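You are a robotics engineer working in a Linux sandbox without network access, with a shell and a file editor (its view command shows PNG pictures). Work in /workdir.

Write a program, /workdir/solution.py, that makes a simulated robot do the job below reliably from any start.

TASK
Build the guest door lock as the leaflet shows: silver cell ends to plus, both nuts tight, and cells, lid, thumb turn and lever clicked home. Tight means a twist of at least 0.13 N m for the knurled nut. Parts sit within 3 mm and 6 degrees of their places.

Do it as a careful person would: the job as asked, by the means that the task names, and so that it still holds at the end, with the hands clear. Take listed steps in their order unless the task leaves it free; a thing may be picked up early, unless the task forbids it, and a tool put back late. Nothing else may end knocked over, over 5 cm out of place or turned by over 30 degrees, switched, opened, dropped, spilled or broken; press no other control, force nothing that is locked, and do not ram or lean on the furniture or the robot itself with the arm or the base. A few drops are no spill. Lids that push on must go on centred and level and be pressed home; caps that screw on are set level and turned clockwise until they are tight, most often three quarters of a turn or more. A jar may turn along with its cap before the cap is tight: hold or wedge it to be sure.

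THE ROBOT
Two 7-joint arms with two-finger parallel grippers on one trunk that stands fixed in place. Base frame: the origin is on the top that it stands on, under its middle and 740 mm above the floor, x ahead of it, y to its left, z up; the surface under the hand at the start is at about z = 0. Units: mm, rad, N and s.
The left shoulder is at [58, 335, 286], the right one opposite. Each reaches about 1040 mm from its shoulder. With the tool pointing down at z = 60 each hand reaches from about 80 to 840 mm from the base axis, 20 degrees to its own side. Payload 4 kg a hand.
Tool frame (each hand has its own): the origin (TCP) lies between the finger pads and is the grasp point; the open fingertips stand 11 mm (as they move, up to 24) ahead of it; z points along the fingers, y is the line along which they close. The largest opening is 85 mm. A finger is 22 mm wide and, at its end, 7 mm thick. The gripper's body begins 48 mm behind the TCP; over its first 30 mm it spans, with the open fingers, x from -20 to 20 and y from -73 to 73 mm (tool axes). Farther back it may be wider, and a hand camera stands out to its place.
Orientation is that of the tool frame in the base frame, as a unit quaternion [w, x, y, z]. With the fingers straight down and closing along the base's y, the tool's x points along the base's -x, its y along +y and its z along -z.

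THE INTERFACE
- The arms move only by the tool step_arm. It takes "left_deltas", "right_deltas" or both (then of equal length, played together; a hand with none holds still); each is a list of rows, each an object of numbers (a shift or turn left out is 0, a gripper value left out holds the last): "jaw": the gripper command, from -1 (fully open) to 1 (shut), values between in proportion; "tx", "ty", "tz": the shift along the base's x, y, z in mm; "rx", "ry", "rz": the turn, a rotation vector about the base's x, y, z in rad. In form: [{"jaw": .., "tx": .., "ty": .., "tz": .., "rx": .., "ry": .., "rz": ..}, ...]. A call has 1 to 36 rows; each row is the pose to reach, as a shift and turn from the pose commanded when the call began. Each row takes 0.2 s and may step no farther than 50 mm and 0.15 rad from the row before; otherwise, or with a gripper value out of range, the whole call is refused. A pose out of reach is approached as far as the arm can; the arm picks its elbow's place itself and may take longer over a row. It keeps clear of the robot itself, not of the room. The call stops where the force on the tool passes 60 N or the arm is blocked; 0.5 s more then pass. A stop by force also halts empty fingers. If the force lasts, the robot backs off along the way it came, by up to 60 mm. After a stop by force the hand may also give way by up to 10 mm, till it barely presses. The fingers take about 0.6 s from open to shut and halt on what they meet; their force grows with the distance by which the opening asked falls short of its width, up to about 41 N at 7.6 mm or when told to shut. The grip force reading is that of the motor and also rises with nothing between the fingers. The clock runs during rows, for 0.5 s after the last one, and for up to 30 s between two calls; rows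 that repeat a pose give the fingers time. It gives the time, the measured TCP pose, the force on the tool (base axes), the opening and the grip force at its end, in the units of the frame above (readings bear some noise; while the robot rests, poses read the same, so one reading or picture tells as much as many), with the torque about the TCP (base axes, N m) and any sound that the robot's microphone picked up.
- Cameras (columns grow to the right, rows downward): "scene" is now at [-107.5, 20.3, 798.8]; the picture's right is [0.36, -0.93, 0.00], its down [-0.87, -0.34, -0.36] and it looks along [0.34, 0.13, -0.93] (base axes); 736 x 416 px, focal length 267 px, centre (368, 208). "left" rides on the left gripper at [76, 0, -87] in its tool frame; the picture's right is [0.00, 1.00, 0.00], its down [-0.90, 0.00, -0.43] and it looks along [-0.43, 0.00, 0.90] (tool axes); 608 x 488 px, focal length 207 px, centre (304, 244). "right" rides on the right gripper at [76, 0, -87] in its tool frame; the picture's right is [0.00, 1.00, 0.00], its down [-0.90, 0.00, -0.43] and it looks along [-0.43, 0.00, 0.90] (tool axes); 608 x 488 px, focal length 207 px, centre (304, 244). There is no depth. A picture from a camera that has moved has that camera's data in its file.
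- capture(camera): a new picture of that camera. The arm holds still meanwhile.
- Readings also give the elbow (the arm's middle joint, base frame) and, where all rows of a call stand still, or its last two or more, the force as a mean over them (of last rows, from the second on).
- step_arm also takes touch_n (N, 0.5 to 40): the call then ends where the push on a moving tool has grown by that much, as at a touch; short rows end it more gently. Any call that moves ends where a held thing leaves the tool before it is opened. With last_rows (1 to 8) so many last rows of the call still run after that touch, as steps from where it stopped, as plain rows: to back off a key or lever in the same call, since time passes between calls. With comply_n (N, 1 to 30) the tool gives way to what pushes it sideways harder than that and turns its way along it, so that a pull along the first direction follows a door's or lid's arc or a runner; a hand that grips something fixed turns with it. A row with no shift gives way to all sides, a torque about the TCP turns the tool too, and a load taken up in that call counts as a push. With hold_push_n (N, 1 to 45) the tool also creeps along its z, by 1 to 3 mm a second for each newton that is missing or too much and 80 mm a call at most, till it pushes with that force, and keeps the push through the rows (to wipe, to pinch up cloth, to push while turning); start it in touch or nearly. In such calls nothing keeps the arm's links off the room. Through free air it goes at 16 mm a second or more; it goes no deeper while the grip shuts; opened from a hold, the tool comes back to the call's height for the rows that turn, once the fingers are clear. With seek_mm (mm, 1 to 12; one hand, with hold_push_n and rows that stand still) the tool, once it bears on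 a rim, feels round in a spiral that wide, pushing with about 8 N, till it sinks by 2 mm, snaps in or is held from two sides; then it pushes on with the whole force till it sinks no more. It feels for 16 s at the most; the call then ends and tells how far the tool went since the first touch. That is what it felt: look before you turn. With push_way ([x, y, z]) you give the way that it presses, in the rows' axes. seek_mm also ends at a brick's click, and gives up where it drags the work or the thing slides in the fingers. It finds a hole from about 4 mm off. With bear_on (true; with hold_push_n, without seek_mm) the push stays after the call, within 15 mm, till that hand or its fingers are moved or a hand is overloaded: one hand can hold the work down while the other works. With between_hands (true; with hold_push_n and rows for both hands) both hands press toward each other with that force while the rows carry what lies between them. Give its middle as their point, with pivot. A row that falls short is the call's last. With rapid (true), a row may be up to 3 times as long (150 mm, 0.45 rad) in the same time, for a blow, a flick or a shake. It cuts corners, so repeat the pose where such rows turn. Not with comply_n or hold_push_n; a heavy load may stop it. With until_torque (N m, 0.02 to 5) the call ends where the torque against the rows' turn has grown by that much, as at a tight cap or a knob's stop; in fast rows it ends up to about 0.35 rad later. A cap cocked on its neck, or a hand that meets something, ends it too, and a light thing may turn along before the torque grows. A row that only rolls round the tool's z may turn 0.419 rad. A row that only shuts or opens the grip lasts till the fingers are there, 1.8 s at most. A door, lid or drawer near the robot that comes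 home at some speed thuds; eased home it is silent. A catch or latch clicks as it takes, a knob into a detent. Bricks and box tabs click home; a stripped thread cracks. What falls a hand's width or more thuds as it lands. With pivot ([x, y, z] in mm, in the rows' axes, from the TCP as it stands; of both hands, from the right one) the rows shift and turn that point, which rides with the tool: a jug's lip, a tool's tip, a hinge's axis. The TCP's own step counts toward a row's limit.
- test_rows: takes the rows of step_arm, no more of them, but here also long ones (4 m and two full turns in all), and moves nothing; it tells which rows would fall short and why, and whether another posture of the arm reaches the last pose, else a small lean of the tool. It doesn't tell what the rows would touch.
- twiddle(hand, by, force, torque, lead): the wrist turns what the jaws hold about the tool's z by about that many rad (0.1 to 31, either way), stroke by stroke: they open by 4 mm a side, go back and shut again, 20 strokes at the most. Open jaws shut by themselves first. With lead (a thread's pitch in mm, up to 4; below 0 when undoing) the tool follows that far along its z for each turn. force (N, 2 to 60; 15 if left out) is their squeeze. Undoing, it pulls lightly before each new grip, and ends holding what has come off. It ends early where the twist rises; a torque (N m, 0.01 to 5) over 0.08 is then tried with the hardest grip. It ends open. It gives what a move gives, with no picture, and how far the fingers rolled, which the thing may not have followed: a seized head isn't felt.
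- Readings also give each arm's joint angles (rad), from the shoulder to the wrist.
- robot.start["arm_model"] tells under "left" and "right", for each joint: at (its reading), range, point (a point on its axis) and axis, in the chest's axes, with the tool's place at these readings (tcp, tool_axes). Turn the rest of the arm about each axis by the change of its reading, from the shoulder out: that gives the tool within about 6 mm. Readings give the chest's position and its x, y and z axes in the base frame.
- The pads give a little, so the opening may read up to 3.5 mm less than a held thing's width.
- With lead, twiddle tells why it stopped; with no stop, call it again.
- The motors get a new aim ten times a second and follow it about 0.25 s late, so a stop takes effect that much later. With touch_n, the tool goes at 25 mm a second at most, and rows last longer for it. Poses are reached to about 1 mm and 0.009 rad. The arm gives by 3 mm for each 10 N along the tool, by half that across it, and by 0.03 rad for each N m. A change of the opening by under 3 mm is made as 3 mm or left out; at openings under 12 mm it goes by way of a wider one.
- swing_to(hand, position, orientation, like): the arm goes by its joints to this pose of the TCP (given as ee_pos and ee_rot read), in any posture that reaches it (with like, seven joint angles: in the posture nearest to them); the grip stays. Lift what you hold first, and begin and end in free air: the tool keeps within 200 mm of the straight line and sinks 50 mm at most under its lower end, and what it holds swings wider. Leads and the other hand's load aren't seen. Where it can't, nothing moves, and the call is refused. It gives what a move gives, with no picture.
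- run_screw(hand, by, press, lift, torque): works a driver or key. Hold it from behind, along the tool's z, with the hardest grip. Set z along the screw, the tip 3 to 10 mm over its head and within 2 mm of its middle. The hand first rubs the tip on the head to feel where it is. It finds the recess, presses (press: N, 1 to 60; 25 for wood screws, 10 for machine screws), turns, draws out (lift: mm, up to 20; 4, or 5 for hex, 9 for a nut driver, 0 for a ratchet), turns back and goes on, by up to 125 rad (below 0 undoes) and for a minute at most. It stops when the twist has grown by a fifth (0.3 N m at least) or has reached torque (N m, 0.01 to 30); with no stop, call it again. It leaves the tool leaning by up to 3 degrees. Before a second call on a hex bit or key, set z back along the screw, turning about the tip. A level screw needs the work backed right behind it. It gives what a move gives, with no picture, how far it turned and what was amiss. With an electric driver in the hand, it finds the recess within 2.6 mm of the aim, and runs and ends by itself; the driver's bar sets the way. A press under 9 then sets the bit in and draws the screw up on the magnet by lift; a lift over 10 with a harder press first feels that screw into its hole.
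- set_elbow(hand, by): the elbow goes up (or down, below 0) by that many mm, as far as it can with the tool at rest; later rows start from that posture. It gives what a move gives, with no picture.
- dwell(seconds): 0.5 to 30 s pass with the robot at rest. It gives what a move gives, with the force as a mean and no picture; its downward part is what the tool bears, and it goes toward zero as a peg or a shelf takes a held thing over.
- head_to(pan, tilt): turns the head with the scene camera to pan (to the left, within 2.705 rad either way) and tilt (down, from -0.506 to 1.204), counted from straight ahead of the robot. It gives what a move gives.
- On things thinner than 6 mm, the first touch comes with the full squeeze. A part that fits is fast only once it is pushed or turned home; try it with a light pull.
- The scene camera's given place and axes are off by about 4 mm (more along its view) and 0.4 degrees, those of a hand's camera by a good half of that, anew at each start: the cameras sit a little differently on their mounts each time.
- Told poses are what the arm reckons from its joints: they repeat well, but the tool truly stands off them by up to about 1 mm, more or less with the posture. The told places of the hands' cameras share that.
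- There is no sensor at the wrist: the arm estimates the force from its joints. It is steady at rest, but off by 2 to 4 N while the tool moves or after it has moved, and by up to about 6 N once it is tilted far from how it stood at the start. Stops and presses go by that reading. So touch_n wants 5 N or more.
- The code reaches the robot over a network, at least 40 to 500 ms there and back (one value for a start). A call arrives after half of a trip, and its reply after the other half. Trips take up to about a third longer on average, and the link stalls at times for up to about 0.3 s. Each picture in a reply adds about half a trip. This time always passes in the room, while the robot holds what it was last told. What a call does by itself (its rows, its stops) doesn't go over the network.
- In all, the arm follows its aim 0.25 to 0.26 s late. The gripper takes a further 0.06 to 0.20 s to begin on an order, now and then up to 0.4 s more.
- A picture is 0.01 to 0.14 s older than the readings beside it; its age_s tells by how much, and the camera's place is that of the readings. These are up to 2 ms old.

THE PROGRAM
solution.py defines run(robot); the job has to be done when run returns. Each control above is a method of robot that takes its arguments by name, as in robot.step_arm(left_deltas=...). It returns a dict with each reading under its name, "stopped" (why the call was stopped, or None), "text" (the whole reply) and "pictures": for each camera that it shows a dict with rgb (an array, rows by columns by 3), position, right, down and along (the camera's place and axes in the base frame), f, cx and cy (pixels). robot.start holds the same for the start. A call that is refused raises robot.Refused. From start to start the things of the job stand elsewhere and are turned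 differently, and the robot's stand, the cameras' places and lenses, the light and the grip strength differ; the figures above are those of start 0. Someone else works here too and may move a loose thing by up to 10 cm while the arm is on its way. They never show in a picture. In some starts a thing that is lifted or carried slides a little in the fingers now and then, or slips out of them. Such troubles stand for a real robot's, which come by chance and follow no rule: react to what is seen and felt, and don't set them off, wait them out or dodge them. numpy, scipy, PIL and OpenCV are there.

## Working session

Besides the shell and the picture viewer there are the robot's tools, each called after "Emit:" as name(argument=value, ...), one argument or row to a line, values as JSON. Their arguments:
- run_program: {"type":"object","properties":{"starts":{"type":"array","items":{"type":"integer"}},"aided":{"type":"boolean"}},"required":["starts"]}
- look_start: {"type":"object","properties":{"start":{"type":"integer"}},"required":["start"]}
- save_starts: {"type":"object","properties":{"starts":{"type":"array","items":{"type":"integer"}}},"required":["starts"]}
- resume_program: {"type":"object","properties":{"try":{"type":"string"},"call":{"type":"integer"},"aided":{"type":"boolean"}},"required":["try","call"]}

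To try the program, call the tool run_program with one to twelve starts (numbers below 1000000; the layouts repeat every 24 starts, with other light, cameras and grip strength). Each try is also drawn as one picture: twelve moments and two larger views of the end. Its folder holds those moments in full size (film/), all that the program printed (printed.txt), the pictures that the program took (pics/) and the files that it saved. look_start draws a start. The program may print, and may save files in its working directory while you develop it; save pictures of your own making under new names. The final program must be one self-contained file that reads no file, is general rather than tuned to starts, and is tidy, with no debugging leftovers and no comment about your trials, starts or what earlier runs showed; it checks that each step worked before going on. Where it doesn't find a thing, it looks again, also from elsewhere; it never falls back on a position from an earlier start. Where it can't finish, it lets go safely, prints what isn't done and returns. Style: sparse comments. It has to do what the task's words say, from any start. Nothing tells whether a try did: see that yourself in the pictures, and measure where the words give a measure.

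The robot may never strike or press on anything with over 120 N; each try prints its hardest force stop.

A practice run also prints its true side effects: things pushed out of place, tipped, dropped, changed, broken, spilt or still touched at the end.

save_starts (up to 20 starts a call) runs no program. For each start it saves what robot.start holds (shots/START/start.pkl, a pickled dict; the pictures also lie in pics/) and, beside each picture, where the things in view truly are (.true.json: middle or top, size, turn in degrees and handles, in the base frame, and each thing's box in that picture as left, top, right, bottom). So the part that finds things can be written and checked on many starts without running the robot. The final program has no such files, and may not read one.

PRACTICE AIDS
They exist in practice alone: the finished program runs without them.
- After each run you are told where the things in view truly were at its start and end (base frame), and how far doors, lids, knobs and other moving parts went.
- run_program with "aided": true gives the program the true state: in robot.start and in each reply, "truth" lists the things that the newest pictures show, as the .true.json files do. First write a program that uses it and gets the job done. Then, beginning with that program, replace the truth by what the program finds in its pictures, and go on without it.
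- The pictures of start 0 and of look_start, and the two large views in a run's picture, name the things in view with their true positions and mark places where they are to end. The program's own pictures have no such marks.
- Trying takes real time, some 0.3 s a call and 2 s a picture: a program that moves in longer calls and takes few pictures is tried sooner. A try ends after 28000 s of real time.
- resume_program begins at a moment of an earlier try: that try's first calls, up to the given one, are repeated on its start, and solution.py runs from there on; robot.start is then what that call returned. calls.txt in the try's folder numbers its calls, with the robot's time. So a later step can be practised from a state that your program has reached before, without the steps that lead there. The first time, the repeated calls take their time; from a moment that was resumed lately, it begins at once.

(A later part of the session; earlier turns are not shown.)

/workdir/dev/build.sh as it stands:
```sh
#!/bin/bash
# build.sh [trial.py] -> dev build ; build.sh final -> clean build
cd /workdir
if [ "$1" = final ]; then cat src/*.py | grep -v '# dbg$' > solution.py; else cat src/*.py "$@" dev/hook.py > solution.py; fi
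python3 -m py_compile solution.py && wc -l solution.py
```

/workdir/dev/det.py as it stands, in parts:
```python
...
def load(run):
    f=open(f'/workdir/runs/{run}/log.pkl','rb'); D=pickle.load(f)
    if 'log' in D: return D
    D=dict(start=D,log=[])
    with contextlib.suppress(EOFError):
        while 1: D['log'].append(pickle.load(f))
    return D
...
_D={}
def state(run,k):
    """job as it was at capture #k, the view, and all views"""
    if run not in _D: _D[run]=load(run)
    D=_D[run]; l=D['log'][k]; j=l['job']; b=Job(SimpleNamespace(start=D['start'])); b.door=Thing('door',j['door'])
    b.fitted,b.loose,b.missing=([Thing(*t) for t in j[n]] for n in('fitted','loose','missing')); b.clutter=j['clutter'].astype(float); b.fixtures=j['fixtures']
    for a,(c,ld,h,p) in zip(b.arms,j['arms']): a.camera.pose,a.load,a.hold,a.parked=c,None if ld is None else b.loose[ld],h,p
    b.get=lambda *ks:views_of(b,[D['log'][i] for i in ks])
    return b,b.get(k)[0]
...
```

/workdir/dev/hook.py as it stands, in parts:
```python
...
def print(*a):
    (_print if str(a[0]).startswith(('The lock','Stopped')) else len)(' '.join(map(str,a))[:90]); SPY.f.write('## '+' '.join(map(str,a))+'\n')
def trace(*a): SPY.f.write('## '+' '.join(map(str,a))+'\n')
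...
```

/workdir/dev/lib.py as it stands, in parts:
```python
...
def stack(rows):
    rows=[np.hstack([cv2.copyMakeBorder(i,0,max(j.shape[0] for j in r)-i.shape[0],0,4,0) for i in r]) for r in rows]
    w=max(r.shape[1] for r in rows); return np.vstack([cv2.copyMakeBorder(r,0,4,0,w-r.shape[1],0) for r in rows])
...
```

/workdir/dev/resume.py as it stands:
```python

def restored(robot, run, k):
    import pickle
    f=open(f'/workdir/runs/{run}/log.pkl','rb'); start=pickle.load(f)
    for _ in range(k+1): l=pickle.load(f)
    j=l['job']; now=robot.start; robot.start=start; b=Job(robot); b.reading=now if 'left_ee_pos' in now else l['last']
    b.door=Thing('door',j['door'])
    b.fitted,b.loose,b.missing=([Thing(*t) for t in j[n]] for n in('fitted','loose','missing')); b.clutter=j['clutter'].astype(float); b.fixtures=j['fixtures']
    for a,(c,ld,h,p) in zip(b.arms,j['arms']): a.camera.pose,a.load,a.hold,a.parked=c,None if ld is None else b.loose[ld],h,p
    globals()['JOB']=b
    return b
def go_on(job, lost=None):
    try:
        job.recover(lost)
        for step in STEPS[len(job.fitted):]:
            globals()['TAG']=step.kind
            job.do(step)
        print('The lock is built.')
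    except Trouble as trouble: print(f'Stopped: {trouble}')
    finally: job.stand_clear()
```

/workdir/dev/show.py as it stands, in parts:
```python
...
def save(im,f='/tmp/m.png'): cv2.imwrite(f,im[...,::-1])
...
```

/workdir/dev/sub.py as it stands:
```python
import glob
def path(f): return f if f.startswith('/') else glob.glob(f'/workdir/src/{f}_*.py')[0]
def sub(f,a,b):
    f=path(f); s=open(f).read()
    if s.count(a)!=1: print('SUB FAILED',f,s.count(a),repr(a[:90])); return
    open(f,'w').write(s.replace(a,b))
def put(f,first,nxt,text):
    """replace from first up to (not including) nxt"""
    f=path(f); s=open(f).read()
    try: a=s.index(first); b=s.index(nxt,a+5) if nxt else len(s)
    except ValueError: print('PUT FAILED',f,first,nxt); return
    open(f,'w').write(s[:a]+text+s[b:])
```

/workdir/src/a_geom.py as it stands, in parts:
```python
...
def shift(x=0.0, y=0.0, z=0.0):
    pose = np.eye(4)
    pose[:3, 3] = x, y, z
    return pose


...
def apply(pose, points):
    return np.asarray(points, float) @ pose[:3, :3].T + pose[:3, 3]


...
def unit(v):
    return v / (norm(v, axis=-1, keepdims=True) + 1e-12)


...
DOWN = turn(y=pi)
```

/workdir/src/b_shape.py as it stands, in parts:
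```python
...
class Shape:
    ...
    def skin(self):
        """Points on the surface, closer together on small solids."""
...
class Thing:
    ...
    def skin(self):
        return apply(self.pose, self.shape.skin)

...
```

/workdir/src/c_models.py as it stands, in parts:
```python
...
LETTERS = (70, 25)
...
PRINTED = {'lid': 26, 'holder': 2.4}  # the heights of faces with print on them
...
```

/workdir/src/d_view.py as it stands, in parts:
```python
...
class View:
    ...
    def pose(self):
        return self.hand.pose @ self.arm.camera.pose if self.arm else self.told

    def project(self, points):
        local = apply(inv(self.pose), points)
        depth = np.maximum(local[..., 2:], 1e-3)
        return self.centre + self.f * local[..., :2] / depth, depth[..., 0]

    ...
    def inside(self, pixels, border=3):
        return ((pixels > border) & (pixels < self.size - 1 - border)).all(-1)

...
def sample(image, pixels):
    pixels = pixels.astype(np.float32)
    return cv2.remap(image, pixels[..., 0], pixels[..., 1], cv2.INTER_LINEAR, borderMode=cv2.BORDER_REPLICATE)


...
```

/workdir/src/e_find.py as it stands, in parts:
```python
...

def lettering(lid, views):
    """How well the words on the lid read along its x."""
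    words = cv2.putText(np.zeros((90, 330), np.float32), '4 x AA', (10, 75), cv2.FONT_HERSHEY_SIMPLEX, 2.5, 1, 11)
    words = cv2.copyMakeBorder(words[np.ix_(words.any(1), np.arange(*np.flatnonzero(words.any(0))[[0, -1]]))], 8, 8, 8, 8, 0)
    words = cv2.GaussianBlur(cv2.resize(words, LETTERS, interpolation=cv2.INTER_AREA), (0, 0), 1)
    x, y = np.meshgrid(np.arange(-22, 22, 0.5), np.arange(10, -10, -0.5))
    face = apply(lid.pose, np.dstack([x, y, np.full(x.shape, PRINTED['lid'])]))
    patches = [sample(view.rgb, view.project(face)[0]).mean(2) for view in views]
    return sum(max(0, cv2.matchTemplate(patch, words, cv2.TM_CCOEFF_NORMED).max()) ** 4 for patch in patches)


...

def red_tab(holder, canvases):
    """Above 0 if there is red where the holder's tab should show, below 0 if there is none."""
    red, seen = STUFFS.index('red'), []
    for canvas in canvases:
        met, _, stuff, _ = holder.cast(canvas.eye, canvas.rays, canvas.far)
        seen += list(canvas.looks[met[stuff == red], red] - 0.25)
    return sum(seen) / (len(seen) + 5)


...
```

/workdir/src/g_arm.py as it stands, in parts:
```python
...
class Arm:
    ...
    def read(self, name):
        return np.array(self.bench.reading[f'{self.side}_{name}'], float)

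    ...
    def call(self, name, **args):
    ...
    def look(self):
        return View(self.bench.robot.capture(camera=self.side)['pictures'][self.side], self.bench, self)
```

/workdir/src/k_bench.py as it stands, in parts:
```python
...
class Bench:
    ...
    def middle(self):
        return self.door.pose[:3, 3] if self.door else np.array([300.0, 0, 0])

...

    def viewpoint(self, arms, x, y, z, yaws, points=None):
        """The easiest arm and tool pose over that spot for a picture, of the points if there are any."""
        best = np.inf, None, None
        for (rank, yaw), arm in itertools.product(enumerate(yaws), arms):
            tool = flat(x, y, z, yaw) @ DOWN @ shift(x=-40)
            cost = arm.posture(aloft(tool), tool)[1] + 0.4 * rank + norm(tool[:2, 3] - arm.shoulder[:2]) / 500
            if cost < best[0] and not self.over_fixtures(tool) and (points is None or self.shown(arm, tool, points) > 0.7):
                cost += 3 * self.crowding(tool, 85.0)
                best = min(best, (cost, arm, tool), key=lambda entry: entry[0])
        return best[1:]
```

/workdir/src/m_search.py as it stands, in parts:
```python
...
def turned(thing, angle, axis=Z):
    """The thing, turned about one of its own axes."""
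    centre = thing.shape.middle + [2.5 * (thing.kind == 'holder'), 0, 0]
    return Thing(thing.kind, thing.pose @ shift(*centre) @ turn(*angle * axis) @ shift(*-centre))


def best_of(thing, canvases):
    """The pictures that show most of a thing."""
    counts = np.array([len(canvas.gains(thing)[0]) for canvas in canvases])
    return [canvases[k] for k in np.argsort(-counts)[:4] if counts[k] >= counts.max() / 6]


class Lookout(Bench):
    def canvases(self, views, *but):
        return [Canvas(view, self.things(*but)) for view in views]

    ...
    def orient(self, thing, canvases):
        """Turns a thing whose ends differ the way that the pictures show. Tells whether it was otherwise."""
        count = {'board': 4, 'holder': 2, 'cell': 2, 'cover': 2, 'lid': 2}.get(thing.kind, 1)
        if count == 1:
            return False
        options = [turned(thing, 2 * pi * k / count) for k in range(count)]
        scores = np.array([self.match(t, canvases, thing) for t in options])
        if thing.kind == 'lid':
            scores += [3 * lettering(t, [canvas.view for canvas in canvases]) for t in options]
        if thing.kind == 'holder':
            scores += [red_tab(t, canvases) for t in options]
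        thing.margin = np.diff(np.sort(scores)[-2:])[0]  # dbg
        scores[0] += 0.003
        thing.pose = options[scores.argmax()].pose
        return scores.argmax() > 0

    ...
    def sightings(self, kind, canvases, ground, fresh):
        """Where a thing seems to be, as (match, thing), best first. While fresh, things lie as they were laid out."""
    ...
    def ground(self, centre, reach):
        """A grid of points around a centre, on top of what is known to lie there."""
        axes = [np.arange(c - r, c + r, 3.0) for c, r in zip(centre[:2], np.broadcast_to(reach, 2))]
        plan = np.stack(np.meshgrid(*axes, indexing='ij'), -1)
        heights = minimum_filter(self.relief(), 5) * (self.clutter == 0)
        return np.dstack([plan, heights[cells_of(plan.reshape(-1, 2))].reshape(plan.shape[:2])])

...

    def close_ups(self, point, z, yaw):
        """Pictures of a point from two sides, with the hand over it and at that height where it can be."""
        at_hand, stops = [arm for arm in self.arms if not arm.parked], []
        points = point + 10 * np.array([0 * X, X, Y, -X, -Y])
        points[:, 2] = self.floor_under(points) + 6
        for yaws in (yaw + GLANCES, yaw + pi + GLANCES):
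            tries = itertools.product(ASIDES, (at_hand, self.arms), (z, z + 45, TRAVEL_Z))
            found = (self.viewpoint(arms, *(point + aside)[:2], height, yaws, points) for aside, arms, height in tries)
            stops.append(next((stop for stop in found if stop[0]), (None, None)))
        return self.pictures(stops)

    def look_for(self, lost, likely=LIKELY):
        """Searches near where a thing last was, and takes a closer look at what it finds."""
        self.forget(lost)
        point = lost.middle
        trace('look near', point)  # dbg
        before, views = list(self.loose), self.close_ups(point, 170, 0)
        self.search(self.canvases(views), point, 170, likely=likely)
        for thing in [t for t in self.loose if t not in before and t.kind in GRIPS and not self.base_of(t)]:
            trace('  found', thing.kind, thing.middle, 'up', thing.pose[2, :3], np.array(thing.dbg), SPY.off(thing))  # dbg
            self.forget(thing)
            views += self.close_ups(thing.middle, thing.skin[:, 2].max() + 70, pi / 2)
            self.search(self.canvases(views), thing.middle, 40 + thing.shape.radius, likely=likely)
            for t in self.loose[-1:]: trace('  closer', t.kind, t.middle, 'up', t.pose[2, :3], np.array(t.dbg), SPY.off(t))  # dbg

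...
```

```bash
cd /workdir; grep '^##' runs/026_start37/trace.txt | grep -v joints | cut -c1-170
```

```text
## look near [253.66  75.   105.61]
## look all over nut
## look near [253.66  75.   105.61]
##   found nut [242.2   59.82  89.92] up [ 0.89 -0.25  0.38] [0.24 0.76 0.08] 
##   closer nut [242.4   59.99  90.61] up [ 0.94 -0.08 -0.34] [0.2  0.65 0.08] 
## plan nut detour right 19.7 lean 0.61 0.79 31.6 [250.31  60.49 113.35] [456.98 108.02  27.28] 
##   confirm nut 0.77 [0.25 0.58 0.06] [-1.02 -0.24  2.62 -0.  ] [0.83] 
## plan nut detour right 24.0 lean 0.35 1.05 24.6 [246.67  59.19 113.12] [417.5  234.64  24.05] 
##   confirm nut 0.84 [0.29 0.66 0.1 ] [-0.31 -0.41 -0.78  0.01] [0.89, 0.05] 
##   at [-0.09 -0.31  0.84 -0.    0.   -0.  ]
## look near [417.5  256.63   6.65]
##   found nut [418.02 248.79   6.67] up [-0. -0.  1.] [0.79 0.84 0.01] 
##   closer nut [418.02 248.76   6.85] up [-0. -0.  1.] [0.75 0.74 0.02] 
## plan nut direct left 1.8 lean 0.00 0.00 31.6 [418.02 248.76  27.26] [244.9   83.97 113.22] 
##   confirm nut 1.46 [0.75 0.72 0.  ] [1.27 0.05 0.01 0.  ] [1.46, 0.41] 
##   at [-0.07  0.37  0.47 -0.    0.    0.  ]
##   in hand [-0.21  0.06 -0.45 -0.05  0.01 -0.  ] [0.51, 0.47] 
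##   heights [9.34 9.04 8.94 9.24 9.24 9.04 8.84 8.94 8.74 8.94 8.94 8.94 8.84 8.74 8.54 8.44] [ 1.68 -1.81] [-1.5  3.4 -0.3]
##   again
##   in hand [-0.44  0.11 -0.29 -0.02 -0.01 -0.  ] [0.5, 0.43] 
##   heights [8.61 8.61 8.71 8.51 8.61 8.41 8.51 8.51 8.51 8.61 8.51 8.71 8.51 8.11 8.01 7.91] [ 1.76 -2.08] [-0.5  1.5  4. ]
##   again
## nut: it does not go in
## look near [392.5  157.5    6.65]
##   found nut [392.54 156.43   6.65] up [-0. -0.  1.] [0.75 0.77 0.01] 
##   closer nut [392.45 156.48   6.91] up [-0. -0.  1.] [0.82 0.72 0.01] 
## plan nut direct left 1.1 lean 0.00 0.00 31.6 [392.45 156.48  27.31] [244.9   83.97 113.22] 
##   confirm nut 1.44 [0.72 0.72 0.  ] [-0.81  0.07  0.01 -0.  ] [1.44] 
##   at [-0.11  0.31  0.62  0.    0.    0.  ]
##   in hand [ 0.26  0.07 -0.28 -0.05  0.    0.  ] [0.64, 0.64] 
##   heights [9.46 8.96 8.16 7.86 7.96 7.26 7.16 7.26 7.16 7.26 7.06 6.96] [-0.97  1.72] [-0.1  0.1  1.8]
##   nut False the grip shut on nothing 2.618
##   seated [-4.69 10.62 11.56 -0.11 -0.15  0.12] support 0.14 
## nut: it is not at its seat
## look near [254.27  77.11 104.38]
## look all over nut
## look near [254.27  77.11 104.38]
##   found nut [224.56 113.39  94.47] up [ 1. -0. -0.] [0.24 0.51 0.03] 
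##   closer nut [223.56 113.57  94.51] up [ 1. -0.  0.] [0.37 0.53 0.03] 
## plan nut detour right 11.8 lean 0.52 0.52 31.6 [219.72 107.82 113.88] [457.5    1.69  28.83] 
##   confirm nut 0.95 [0.42 0.56 0.02] [-0.02  0.8   0.36 -0.  ] [0.93, 0.5] 
##   at [ 0.3 -0.1  0.4 -0.  -0.   0. ]
## look near [457.5  -11.63   6.65]
##   found nut [457.43  -7.84   6.64] up [-0. -0.  1.] [0.86 0.48 0.01] 
##   closer nut [456.95  -8.2    6.71] up [-0. -0.  1.] [0.88 0.61 0.02] 
## plan nut direct right 1.0 lean 0.00 0.00 31.6 [456.95  -8.2   27.12] [244.9   83.97 113.22] 
##   confirm nut 1.53 [0.83 0.7  0.  ] [ 0.05  0.3  -0.    0.  ] [1.52] 
##   at [-0.38  0.35  0.01 -0.    0.    0.  ]
##   in hand [-0.89  0.02 -0.47  0.02 -0.01 -0.  ] [0.79, 0.79] 
##   heights [6.01 4.91] [-0.03  0.41] [-2.6  0.6  1.5]
##   nut False the twist at the wrist rose to the torque asked for 38.169999999999995
## plan lid direct right 1.1 lean 0.00 0.00 70 [ 342.34 -432.95   25.36] [244.85   7.57  86.03] 
##   confirm lid 1.86 [0.96 0.9  0.  ] [-0.34  0.29  0.08 -0.  ] [1.86] 
##   at [ 0.2  -0.03  0.85 -0.01 -0.01 -0.  ]
##   in hand [-0.15 -0.03  0.22 -0.14  0.01  0.17] [0.68, 0.68] 
##   heights [1.53 0.23] [-0.08  1.55] [-2.9  2.4  0.3]
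## plan thumb turn direct left 2.2 lean 0.00 0.00 26.2 [ 150.92 -194.7    32.45] [244.95 156.97 118.81] 
##   confirm thumb turn 1.48 [0.89 0.6  0.  ] [ 0.92  0.98 -0.   -0.02] [1.48] 
##   at [ 0.25 -0.23  0.25  0.   -0.   -0.  ]
##   in hand [-0.15 -0.34 -0.28 -0.11 -0.03 -0.15] [0.38, 0.46] 
##   heights [4.41 2.51] [-0.31  0.89] [-0.2  4.1  1.8]
##   seated [-0.47 -0.09  0.85 -0.35  0.24 -0.11] support 0.59 
##   click 30 0.6 ['heard: snap']
## plan lever detour left 18.5 lean 0.52 0.79 39.6 [384.32  59.95  28.32] [ 378.6  -288.24   26.77] 
##   confirm lever 1.52 [0.93 0.62 0.04] [-0.06 -0.03 -0.84 -0.  ] [1.5] 
##   at [ 0.37 -0.26  0.79  0.01 -0.   -0.  ]
## look near [ 354.26 -336.09    9.82]
##   found lever [ 357.92 -342.26   11.29] up [ 1.   -0.03  0.  ] [0.93 0.64 0.  ] 
##   closer lever [ 357.64 -342.25   11.5 ] up [ 1.   -0.03  0.  ] [0.93 0.62 0.  ] 
## plan lever handover right 8.3 lean 0.03 0.00 26.5 [ 331.07 -380.29   27.74] [268.98 200.95 142.41] 
##   confirm lever 1.52 [0.94 0.58 0.01] [-0.09  0.34  0.33 -0.  ] [1.52] 
##   at [ 0.7   0.6  -0.54  0.   -0.    0.  ]
##   in hand [ 0.16 -0.13 -0.47 -0.3   0.01  0.38] [0.66, 0.66] 
##   seen by taker 0.7109598799949474 [-0.12 -2.67 -1.61 -0.04 -0.   -0.  ] 
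##   in hand [-0.03 -0.07 -0.43 -0.02  0.31  0.06] [0.64, 0.64] 
##   heights [ 0.27 -1.13] [1.62 0.34] [ 1.   2.1 -1.5]
##   seated [-0.33  0.63 -1.8  -3.25  0.55 -0.48] support 0.56 
##   click 30 2.0 ['heard: snap']
## The lock is built.
```

View /workdir/runs/026_start37/film.png

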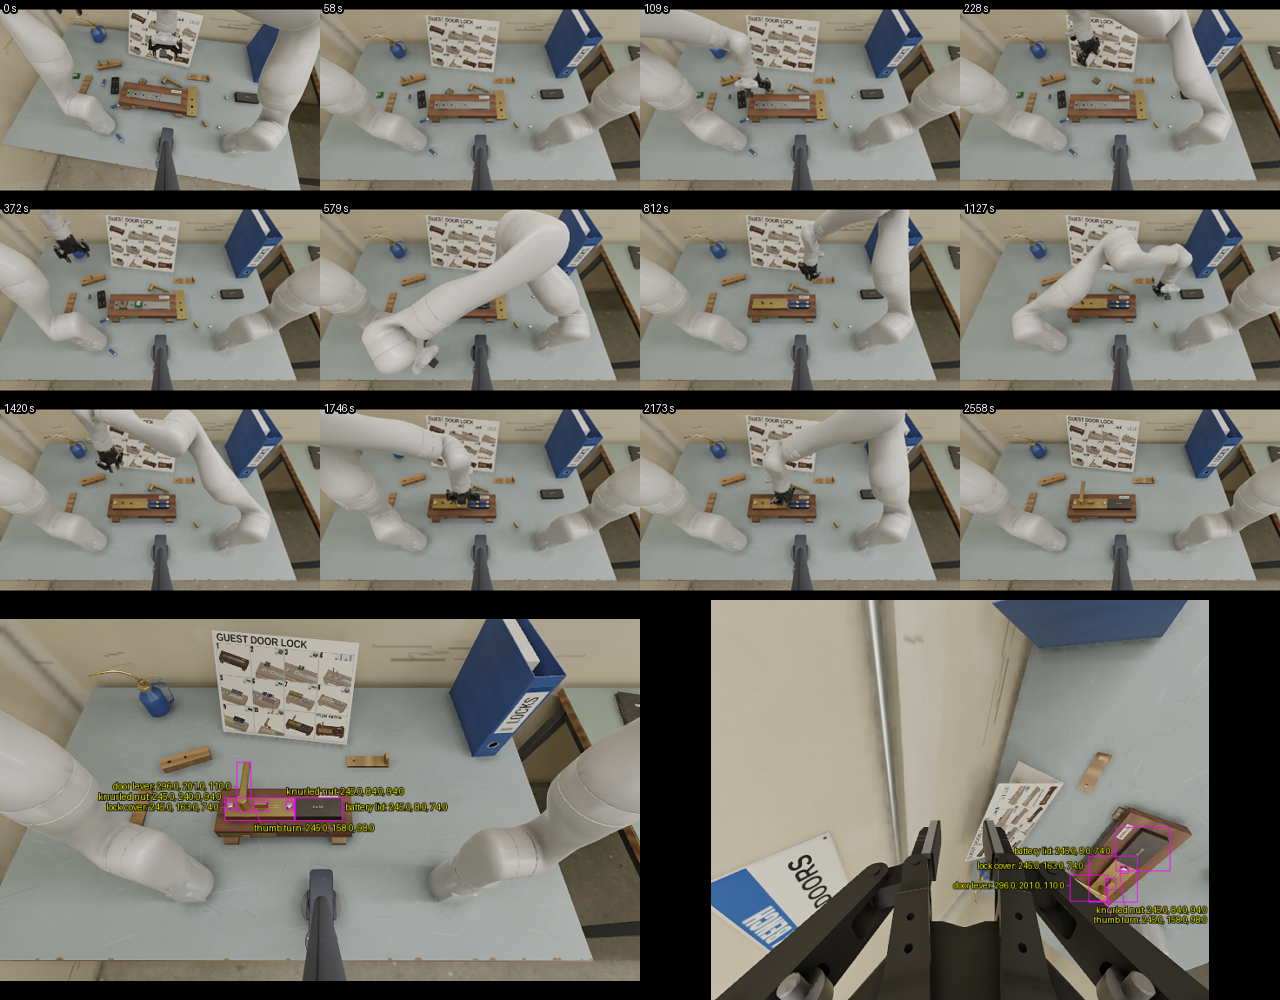

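```bash
cd /workdir; grep -n -E 'capture|found|closer|confirm nut|heights' runs/026_start37/trace.txt | cut -c1-90 | awk '/capture/{c=$NF;next}{print c,$0}' | head -30; cd dev; export OMP_NUM_THREADS=1; ./p <<'EOF'
from det import *
run='026_start37'
D=load(run)
print(len(D['log']))
EOF
```

```text
#11 46:##   found nut [242.2   59.82  89.92] up [ 0.89 -0.25  0.38] [0.24 0.76 0.08] 
#13 55:##   closer nut [242.4   59.99  90.61] up [ 0.94 -0.08 -0.34] [0.2  0.65 0.08] 
#14 61:##   confirm nut 0.77 [0.25 0.58 0.06] [-1.02 -0.24  2.62 -0.  ] [0.83] 
#15 67:##   confirm nut 0.84 [0.29 0.66 0.1 ] [-0.31 -0.41 -0.78  0.01] [0.89, 0.05] 
#17 87:##   found nut [418.02 248.79   6.67] up [-0. -0.  1.] [0.79 0.84 0.01] 
#19 96:##   closer nut [418.02 248.76   6.85] up [-0. -0.  1.] [0.75 0.74 0.02] 
#20 103:##   confirm nut 1.46 [0.75 0.72 0.  ] [1.27 0.05 0.01 0.  ] [1.46, 0.41] 
#21 146:##   heights [9.34 9.04 8.94 9.24 9.24 9.04 8.84 8.94 8.74 8.94 8.94 8.94 8.84 8.74 8.
#22 184:##   heights [8.61 8.61 8.71 8.51 8.61 8.41 8.51 8.51 8.51 8.61 8.51 8.71 8.51 8.11 8.
#24 204:##   found nut [392.54 156.43   6.65] up [-0. -0.  1.] [0.75 0.77 0.01] 
#26 213:##   closer nut [392.45 156.48   6.91] up [-0. -0.  1.] [0.82 0.72 0.01] 
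#27 219:##   confirm nut 1.44 [0.72 0.72 0.  ] [-0.81  0.07  0.01 -0.  ] [1.44] 
#28 254:##   heights [9.46 8.96 8.16 7.86 7.96 7.26 7.16 7.26 7.16 7.26 7.06 6.96] [-0.97  1.7
#42 312:##   found nut [224.56 113.39  94.47] up [ 1. -0. -0.] [0.24 0.51 0.03] 
#44 321:##   closer nut [223.56 113.57  94.51] up [ 1. -0.  0.] [0.37 0.53 0.03] 
#45 327:##   confirm nut 0.95 [0.42 0.56 0.02] [-0.02  0.8   0.36 -0.  ] [0.93, 0.5] 
#47 349:##   found nut [457.43  -7.84   6.64] up [-0. -0.  1.] [0.86 0.48 0.01] 
#49 359:##   closer nut [456.95  -8.2    6.71] up [-0. -0.  1.] [0.88 0.61 0.02] 
#50 365:##   confirm nut 1.53 [0.83 0.7  0.  ] [ 0.05  0.3  -0.    0.  ] [1.52] 
#51 380:##   heights [6.01 4.91] [-0.03  0.41] [-2.6  0.6  1.5]
#53 434:##   heights [1.53 0.23] [-0.08  1.55] [-2.9  2.4  0.3]
#55 458:##   heights [4.41 2.51] [-0.31  0.89] [-0.2  4.1  1.8]
#60 501:##   found lever [ 357.92 -342.26   11.29] up [ 1.   -0.03  0.  ] [0.93 0.64 0.  ] 
#62 510:##   closer lever [ 357.64 -342.25   11.5 ] up [ 1.   -0.03  0.  ] [0.93 0.62 0.  ] 
#66 544:##   heights [ 0.27 -1.13] [1.62 0.34] [ 1.   2.1 -1.5]
69
```

```bash
cd /workdir/dev; export OMP_NUM_THREADS=1; ./p <<'EOF'
from det import *
run='026_start37'
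b,v=state(run,18)
def c(k,X):
    v=b.get(k)[0]; raw=load.D['log'][k]['pic']['rgb'][...,:3]
    uv,z=v.project(np.array(X)); kk=240/(2*16*v.f/z)
    return cv2.warpAffine(raw,np.array([[kk,0,120-kk*uv[0]],[0,kk,120-kk*uv[1]]]),(240,240),flags=cv2.INTER_CUBIC)
load.D=load(run)
A,B,C=[418,248.8,7.],[392.5,156.4,7.],[457,-8.,7.]
R=[[c(k,A) for k in (16,17,18,19,20)],[c(k,B) for k in (23,24,25,26,27)],[c(k,C) for k in (46,47,48,49,50)]]
save(stack(R))
EOF
```

```text
(no output)
```

View /tmp/m.png

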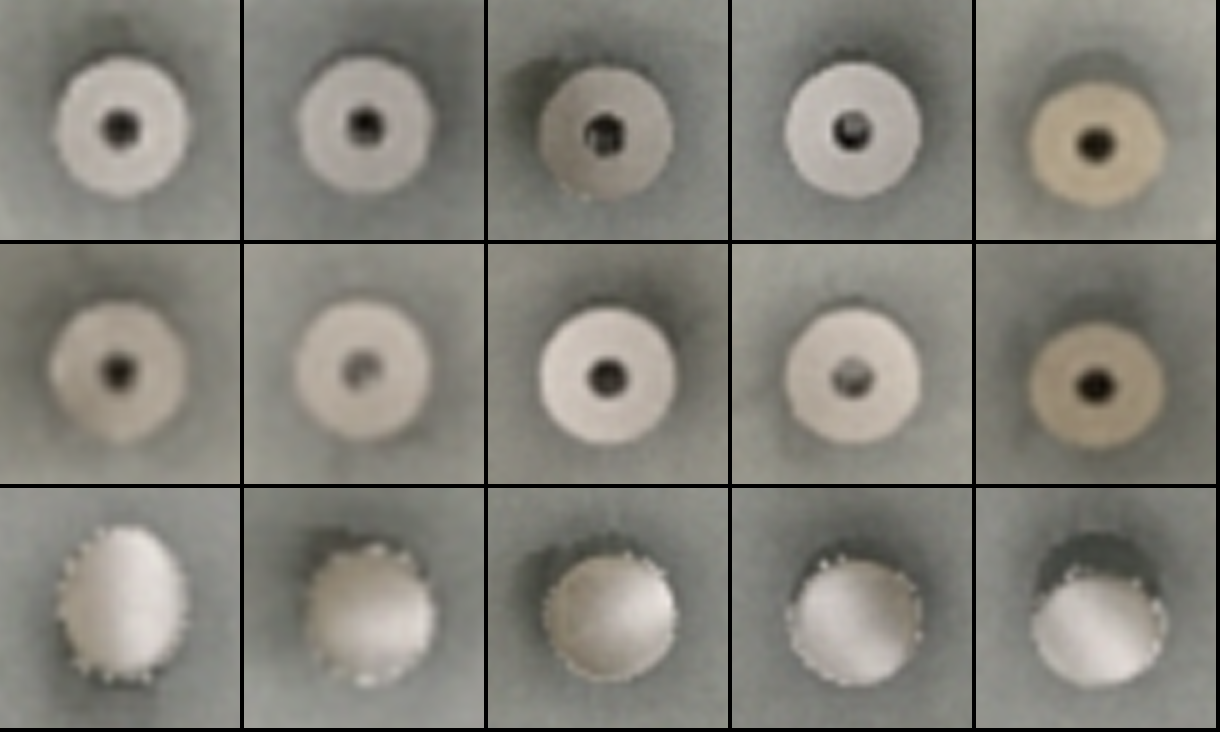

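```bash
cd /workdir/dev; export OMP_NUM_THREADS=1; cat > /tmp/nut.py <<'EOF'
from det import *
import det
def face(thing, view, z, length, width):
    x, y = np.meshgrid(np.arange(-length, length, 0.5), np.arange(width, -width, -0.5))
    return sample(view.rgb, view.project(apply(thing.pose, np.dstack([x, y, np.full(x.shape, z)])))[0]).mean(2)
def darks(nut,views):
    out=[]
    for view,(z,way) in itertools.product(views,((0,-1),(13.3,1))):
        eye=apply(inv(nut.pose),view.pose[:3,3])-z*Z
        facing=way*unit(eye)[2]
        if facing>0.2 and view.inside(view.project(nut.middle)[0],12) and norm(eye)<420:
            d=cv2.morphologyEx(np.log(face(nut,view,z,8,8)+10),cv2.MORPH_BLACKHAT,np.ones((17,17)))[13:19,13:19].max()
            out.append((way,round(float(facing),2),int(norm(eye)),round(float(d),2)))
    return out
EOF
./p <<'EOF'
exec(open('/tmp/nut.py').read())
run='026_start37'
for k,ks in ((20,(16,17,18,19,20)),(27,(23,24,25,26,27)),(50,(46,47,48,49,50)),(14,(10,11,12,13,14,15)),(45,(41,42,43,44,45))):
    b,v=state(run,k); nut=[t for t in b.loose if t.kind=='nut'][0]
    print(k,nut.pose[:3,2],darks(nut,b.get(*ks)))
det._D.clear()
for s in list(range(36,48))+list(range(13,24)):
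    run=f'025_start{s}' if s>30 else f'024_start{s}'
    b,v=state(run,17); V=b.get(*range(1,17)); C=b.canvases(V,*[t for t in b.loose if t.kind=='nut'])
    for nut in [t for t in b.loose if t.kind=='nut']:
        print(s,[d[2:] for d in darks(nut,[c.view for c in best_of(nut,C)])])
    det._D.clear()
EOF
```

```text
20 [0. 0. 1.] [(1, 0.99, 246, 1.12), (1, 0.98, 245, 1.24), (1, 0.97, 160, 1.34), (1, 0.97, 159, 1.31), (1, 0.91, 182, 1.44)]
27 [-0.  0.  1.] [(1, 0.99, 247, 1.06), (1, 0.99, 246, 0.48), (1, 0.97, 162, 1.4), (1, 0.97, 162, 0.76), (1, 0.91, 181, 1.49)]
50 [-0.  0.  1.] [(1, 0.99, 244, 0.0), (1, 0.99, 245, 0.0), (1, 0.97, 159, 0.0), (1, 0.97, 160, 0.0), (1, 0.91, 180, 0.0)]
14 [ 0.89  0.31 -0.34] [(-1, 0.41, 164, 0.05), (-1, 0.23, 167, 0.11), (1, 0.58, 138, 0.81), (1, 0.39, 145, 0.48)]
45 [-0.56 -0.83  0.  ] []
36 [(319, 0.09), (321, 0.06), (321, 0.0)]
36 [(344, 0.01), (330, 0.0)]
37 [(394, 0.0), (395, 0.0), (339, 0.0)]
37 [(385, 0.0), (338, 0.0)]
38 [(301, 0.12), (314, 0.07)]
38 [(274, 0.01), (342, 0.0)]
39 [(342, 0.01), (316, 0.0)]
39 [(403, 0.03), (314, 0.0), (414, 0.04), (418, 0.05)]
40 [(316, 0.09), (319, 0.07), (368, 0.0), (353, 0.02)]
40 [(337, 0.04), (341, 0.01)]
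41 [(368, 0.0), (308, 0.0)]
41 []
42 [(375, 0.0), (378, 0.0), (364, 0.01), (351, 0.02)]
42 [(349, 0.0), (353, 0.0), (339, 0.01), (349, 0.0)]
43 [(410, 0.11), (364, 0.0), (338, 0.0), (398, 0.05)]
43 [(266, 0.01), (268, 0.01)]
44 [(347, 0.0), (324, 0.0)]
44 [(348, 0.0), (366, 0.02), (365, 0.03), (381, 0.0)]
45 [(353, 0.01), (333, 0.0), (414, 0.01)]
45 [(235, 0.0), (241, 0.01), (272, 0.01), (276, 0.02)]
46 [(350, 0.02), (368, 0.0)]
46 [(359, 0.0), (378, 0.0), (380, 0.01)]
47 [(387, 0.05), (309, 0.01)]
47 [(388, 0.01), (355, 0.01), (402, 0.06), (366, 0.06)]
13 [(393, 0.0), (397, 0.0), (347, 0.01)]
13 [(384, 0.0), (335, 0.0)]
14 [(304, 0.11), (313, 0.05)]
14 [(276, 0.01), (343, 0.0)]
15 [(342, 0.01), (308, 0.0)]
15 [(398, 0.01), (415, 0.05), (413, 0.08), (307, 0.0)]
16 [(332, 0.04), (337, 0.04)]
16 [(331, 0.06), (327, 0.11), (359, 0.0), (363, 0.04)]
17 []
17 [(365, 0.0), (308, 0.0)]
18 [(344, 0.0), (344, 0.0), (332, 0.0), (350, 0.0)]
18 [(369, 0.0), (369, 0.0), (357, 0.0), (351, 0.0)]
19 [(365, 0.02), (345, 0.0), (393, 0.08)]
19 [(257, 0.01), (261, 0.0), (407, 0.14), (413, 0.06)]
20 [(350, 0.0), (375, 0.05), (387, 0.03), (375, 0.03)]
20 [(349, 0.0), (331, 0.0)]
21 [(358, 0.0), (338, 0.0), (411, 0.02)]
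21 [(234, 0.0), (237, 0.0), (272, 0.01)]
22 [(346, 0.03), (369, 0.03)]
22 [(374, 0.05), (376, 0.03), (360, 0.03)]
23 [(387, 0.0), (307, 0.01)]
23 [(390, 0.05), (400, 0.03), (359, 0.06)]
```

```bash
cd /workdir/dev; export OMP_NUM_THREADS=1; python - <<'EOF'
from sub import *
put('e','def lettering(','def red_tab(','''def face(thing, view, z, length, width):
    """The brightness of the middle of a thing's face at height z, every half millimetre."""
    x, y = np.meshgrid(np.arange(-length, length, 0.5), np.arange(width, -width, -0.5))
    return sample(view.rgb, view.project(apply(thing.pose, np.dstack([x, y, np.full(x.shape, z)])))[0]).mean(2)


def lettering(lid, views):
    """How well the words on the lid read along its x."""
    words = cv2.putText(np.zeros((90, 330), np.float32), '4 x AA', (10, 75), cv2.FONT_HERSHEY_SIMPLEX, 2.5, 1, 11)
    words = cv2.copyMakeBorder(words[np.ix_(words.any(1), np.arange(*np.flatnonzero(words.any(0))[[0, -1]]))], 8, 8, 8, 8, 0)
    words = cv2.GaussianBlur(cv2.resize(words, LETTERS, interpolation=cv2.INTER_AREA), (0, 0), 1)
    patches = [face(lid, view, PRINTED['lid'], 22, 10) for view in views]
    return sum(max(0, cv2.matchTemplate(patch, words, cv2.TM_CCOEFF_NORMED).max()) ** 4 for patch in patches)


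def has_print(thing, views):
    """Whether pale print stands out where the thing's upper side bears it."""
    patches = [np.log(face(thing, view, PRINTED[thing.kind], 24, 10) + 10) for view in views]
    peaks = [cv2.morphologyEx(patch, cv2.MORPH_TOPHAT, np.ones((13, 13))) for patch in patches]
    return np.median(np.percentile(peaks, 95, (1, 2))) > 0.14


def wrong_end(nut, views):
    """Whether the views show the nut's hole on its dome, or none in its underside."""
    votes = 0.0
    for view, (z, way) in itertools.product(views, ((0, -1), (nut.shape.high[2], 1))):
        facing = way * unit(apply(inv(nut.pose), view.pose[:3, 3]) - z * Z)[2]
        if facing > 0.3:
            dips = cv2.morphologyEx(np.log(face(nut, view, z, 8, 8) + 10), cv2.MORPH_BLACKHAT, np.ones((17, 17)))
            votes += facing * way * min(dips[13:19, 13:19].max() - 0.22, 0.3)
    return votes > 0


''')
sub('m',"""        count = {'board': 4,""","""        if thing.kind == 'nut' and wrong_end(thing, [canvas.view for canvas in canvases]):
            thing.pose = turned(thing, pi, X).pose
            return True
        count = {'board': 4,""")
sub('k',"def viewpoint(self, arms, x, y, z, yaws, points=None):","def viewpoint(self, arms, x, y, z, yaws, points=None, back=40):")
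sub('k',"@ DOWN @ shift(x=-40)","@ DOWN @ shift(x=-back)")
sub('m',"def close_ups(self, point, z, yaw):","def close_ups(self, point, z, yaw, back):")
sub('m',"""            found = (self.viewpoint(arms, *(point + aside)[:2], height, yaws, points) for aside, arms, height in tries)
""","""            found = (self.viewpoint(arms, *(point + aside)[:2], height, yaws, points, back)
                     for aside, arms, height in tries)
""")
sub('m',"self.close_ups(point, 170, 0)","self.close_ups(point, 170, 0, 40)")
sub('m',"""            views += self.close_ups(thing.middle, thing.skin[:, 2].max() + 70, pi / 2)
""","""            yaw = np.arctan2(*thing.pose[1::-1, 2]) if abs(thing.pose[2, 2]) < 0.9 else pi / 2
            views += self.close_ups(thing.middle, thing.skin[:, 2].max() + 70, yaw, -10)
""")
EOF
./p <<'EOF'
from det import *
import det
run='026_start37'
for k,ks,X0 in ((18,(16,17,18,19),[418,249,7]),(25,(23,24,25,26),[392,156,7]),(48,(46,47,48,49),[457,-8,7]),(12,(10,11,12,13),[242,60,90]),(43,(41,42,43,44),[224,113,94])):
    b,v=state(run,k); C=b.canvases(b.get(*ks))
    Lookout.log.clear()
    r=b.sightings('nut',C,b.ground(np.array(X0,float),54),False)
    print(k,[(round(q,2),t.middle.round(1),t.pose[:3,2]) for q,t,_ in Lookout.log[-1][2][:3]])
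det._D.clear()
b,v=state('025_start37',63); nut=[t for t in b.loose if t.kind=='nut'][0]; print(wrong_end(nut,[v]))
EOF
```

```text
18 [(np.float64(1.48), array([418., 249.,   7.]), array([-0., -0., -1.])), (np.float64(1.4), array([418. , 249. ,   6.8]), array([ 0.,  0., -1.])), (np.float64(1.11), array([417.7, 248.5,   8.5]), array([-0.32,  0.95,  0.  ]))]
25 [(np.float64(1.59), array([392.4, 156.4,   7.2]), array([-0., -0., -1.])), (np.float64(1.5), array([392.4, 156.4,   6.9]), array([ 0.,  0., -1.])), (np.float64(1.14), array([392.4, 155.9,   8.5]), array([-0.2 ,  0.98,  0.  ]))]
48 [(np.float64(1.48), array([457. ,  -8.2,   6.7]), array([-0.,  0.,  1.])), (np.float64(1.4), array([457. ,  -8.2,   6.7]), array([ 0., -0.,  1.])), (np.float64(1.18), array([458.3,  -8.1,   8.4]), array([-1.  ,  0.04, -0.  ]))]
12 [(np.float64(0.63), array([243.1,  60.2,  90.1]), array([-0.92, -0.34,  0.22])), (np.float64(0.57), array([242.1,  62.8,  84.6]), array([0., 0., 1.])), (np.float64(0.56), array([242.7,  60.9,  90.1]), array([ 0.16, -0.14,  0.98]))]
43 [(np.float64(0.78), array([223.7, 113.4,  94.5]), array([-0.56, -0.83,  0.  ])), (np.float64(0.77), array([224.3, 113.2,  94.6]), array([-0.64, -0.77,  0.  ])), (np.float64(0.74), array([223.7, 113.4,  94.5]), array([0.46, 0.89, 0.  ]))]
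False
```

```bash
cd /workdir; cat > /tmp/r2.py <<'EOF'
def trial(robot):
    job=restored(robot,'025_start37',64)
    arm=job.arms[0]; arm.load=None
    trace(arm.joints)
    arm.look()
    for by in (2.094,0.3,2.0):
        r=arm.call('twiddle',hand='left',by=by,force=20,torque=0.2,lead=0.8)
        trace(arm.joints,r,job.reading['text'][-300:].replace('\n','|'))
        arm.look()
        trace([t for t in SPY.truth if t['name']=='knurled nut'])
EOF
dev/build.sh dev/resume.py /tmp/r2.py
```

```text
2240 solution.py
```

Emit:
resume_program(
  try="025_start37",
  call=381,
  aided=true,
)

```text
start 37: the program ran to its end; ended at 1180 s after 7 calls; force stops 0; side effects: none; picture: runs/027_start37/film.png
truly, at the start (base frame, mm): spring cassette middle [361.0, 192.0, 7.0], turned -29.0 degrees; lock circuit board middle [342.0, 616.0, 7.0], turned 7.0 degrees; square spindle middle [430.0, 475.0, 41.0], turned -69.0 degrees; brass tailpiece middle [448.0, 428.0, 34.0], turned -69.0 degrees; cell holder middle [313.0, 354.0, 7.0], turned -167.0 degrees; lock cover middle [272.0, -116.0, 13.0], turned 3.0 degrees; lock cell middle [6.0, 242.0, 7.0], turned -127.0 degrees; lock cell middle [183.0, 519.0, 7.0], turned -124.0 degrees; lock cell middle [177.0, 314.0, 7.0], turned -66.0 degrees; lock cell middle [316.0, 428.0, 7.0], turned -173.0 degrees; knurled nut middle [329.0, -320.0, 7.0], turned -49.0 degrees; knurled nut middle [144.0, -273.0, 7.0], turned 11.0 degrees; battery lid middle [342.0, -433.0, 13.0], turned 92.0 degrees; thumb turn middle [150.0, -196.0, 11.0], turned 33.0 degrees; door lever middle [370.0, 11.0, 11.0], turned -112.0 degrees; leaflet middle [634.0, 110.0, 133.0], turned -98.0 degrees
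truly, at the end (base frame, mm): spring cassette middle [245.0, 202.0, 72.0], turned 0.0 degrees; square spindle middle [245.0, 202.0, 80.0], turned -90.0 degrees; brass tailpiece middle [245.0, 158.0, 73.0], turned -90.0 degrees; cell holder middle [245.0, 10.0, 72.0], turned -90.0 degrees; lock cover middle [245.0, 163.0, 74.0], turned -90.0 degrees; lock cell middle [257.0, -20.0, 76.0], turned -90.0 degrees; lock cell middle [234.0, 34.0, 76.0], turned -92.0 degrees; lock cell middle [234.0, -20.0, 76.0], turned -90.0 degrees; lock cell middle [257.0, 34.0, 76.0], turned -89.0 degrees; knurled nut middle [245.0, 240.0, 94.0], turned -16.0 degrees; knurled nut middle [245.0, 84.0, 98.0], turned -94.0 degrees; battery lid middle [342.0, -433.0, 13.0], turned 92.0 degrees; thumb turn middle [150.0, -196.0, 11.0], turned 33.0 degrees; door lever middle [370.0, 11.0, 11.0], turned -112.0 degrees; lever rest middle [445.0, -150.0, 20.0], turned 180.0 degrees; leaflet middle [634.0, 110.0, 133.0], turned -98.0 degrees
real 45 s, cpu 2 s, 126 MB
```

```bash
cd /workdir; cut -c1-420 runs/027_start37/trace.txt
```

```text
## [ 1.01  0.31  0.11  2.23 -0.07  0.6   2.3 ]
1 capture left #0
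2 t1147.5 twidd l {'by': 2.094, 'force': 20, 'torque': 0.2, 'lead': 0.8} p[245.2, 84.6, 119.1] F[-0.1, 2.6, 0.8] w26.0 g0.2 ey335.8 fingers rolled: 2.094 | strokes: 2
## [ 0.02  1.05 -1.64  2.2   1.11  1.32  3.05] None ning: 26.0|right_finger_force: 0.0|right_joint angles: [0.269, 0.082, 0.091, 0.845, -0.021, 1.559, -1.585]|right_elbow: [94.9, -326.0, 704.9]|chest position: [0.2, -0.1, 285.8]|chest axes: [[1.0, 0.0, 0.0], [0.0, 1.0, 0.0], [0.0, 0.0, 1.0]]|head pan, tilt: [0.0, 1.1]|fingers rolled: 2.094|strokes: 2
3 capture left #1
## [{'name': 'knurled nut', 'centre': [245.0, 240.0, 94.0], 'size': [18.0, 18.0, 14.0], 'yaw': -16.0, 'tilt': 0, 'foot_top_z': [87.0, 101.0]}, {'name': 'knurled nut', 'centre': [245.0, 84.0, 99.0], 'size': [18.0, 18.0, 14.0], 'yaw': 38.0, 'tilt': 0, 'foot_top_z': [92.0, 106.0]}]
4 t1158.7 twidd l {'by': 0.3, 'force': 20, 'torque': 0.2, 'lead': 0.8} p[245.1, 83.7, 118.8] F[-1.9, 2.1, 0.4] w25.7 g0.1 ey336.9 fingers rolled: 0.297 | strokes: 1
## [ 0.01  0.89 -1.48  2.2   1.02  1.13  2.42] None ning: 26.0|right_finger_force: 0.1|right_joint angles: [0.269, 0.082, 0.091, 0.845, -0.021, 1.559, -1.585]|right_elbow: [94.9, -326.0, 704.9]|chest position: [0.2, -0.1, 285.8]|chest axes: [[1.0, 0.0, 0.0], [0.0, 1.0, 0.0], [0.0, 0.0, 1.0]]|head pan, tilt: [0.0, 1.1]|fingers rolled: 0.297|strokes: 1
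5 capture left #2
## [{'name': 'knurled nut', 'centre': [245.0, 240.0, 94.0], 'size': [18.0, 18.0, 14.0], 'yaw': -16.0, 'tilt': 0, 'foot_top_z': [87.0, 101.0]}, {'name': 'knurled nut', 'centre': [245.0, 84.0, 99.0], 'size': [18.0, 18.0, 14.0], 'yaw': 21.0, 'tilt': 0, 'foot_top_z': [92.0, 106.0]}]
6 t1179.7 twidd l {'by': 2.0, 'force': 20, 'torque': 0.2, 'lead': 0.8} p[245.0, 84.0, 118.4] F[-1.0, 0.6, 0.1] w26.9 g0.1 ey334.9 fingers rolled: 2.007 | strokes: 3
## [ 0.02  0.84 -1.44  2.2   0.99  1.08  2.34] None ning: 26.0|right_finger_force: 0.0|right_joint angles: [0.267, 0.082, 0.091, 0.845, -0.021, 1.559, -1.585]|right_elbow: [94.9, -326.0, 704.9]|chest position: [0.2, -0.1, 285.8]|chest axes: [[1.0, 0.0, 0.0], [0.0, 1.0, 0.0], [0.0, 0.0, 1.0]]|head pan, tilt: [0.0, 1.1]|fingers rolled: 2.007|strokes: 3
7 capture left #3
## [{'name': 'knurled nut', 'centre': [245.0, 240.0, 94.0], 'size': [18.0, 18.0, 14.0], 'yaw': -16.0, 'tilt': 0, 'foot_top_z': [87.0, 101.0]}, {'name': 'knurled nut', 'centre': [245.0, 84.0, 98.0], 'size': [18.0, 18.0, 14.0], 'yaw': -94.0, 'tilt': 0, 'foot_top_z': [91.0, 105.0]}]
```

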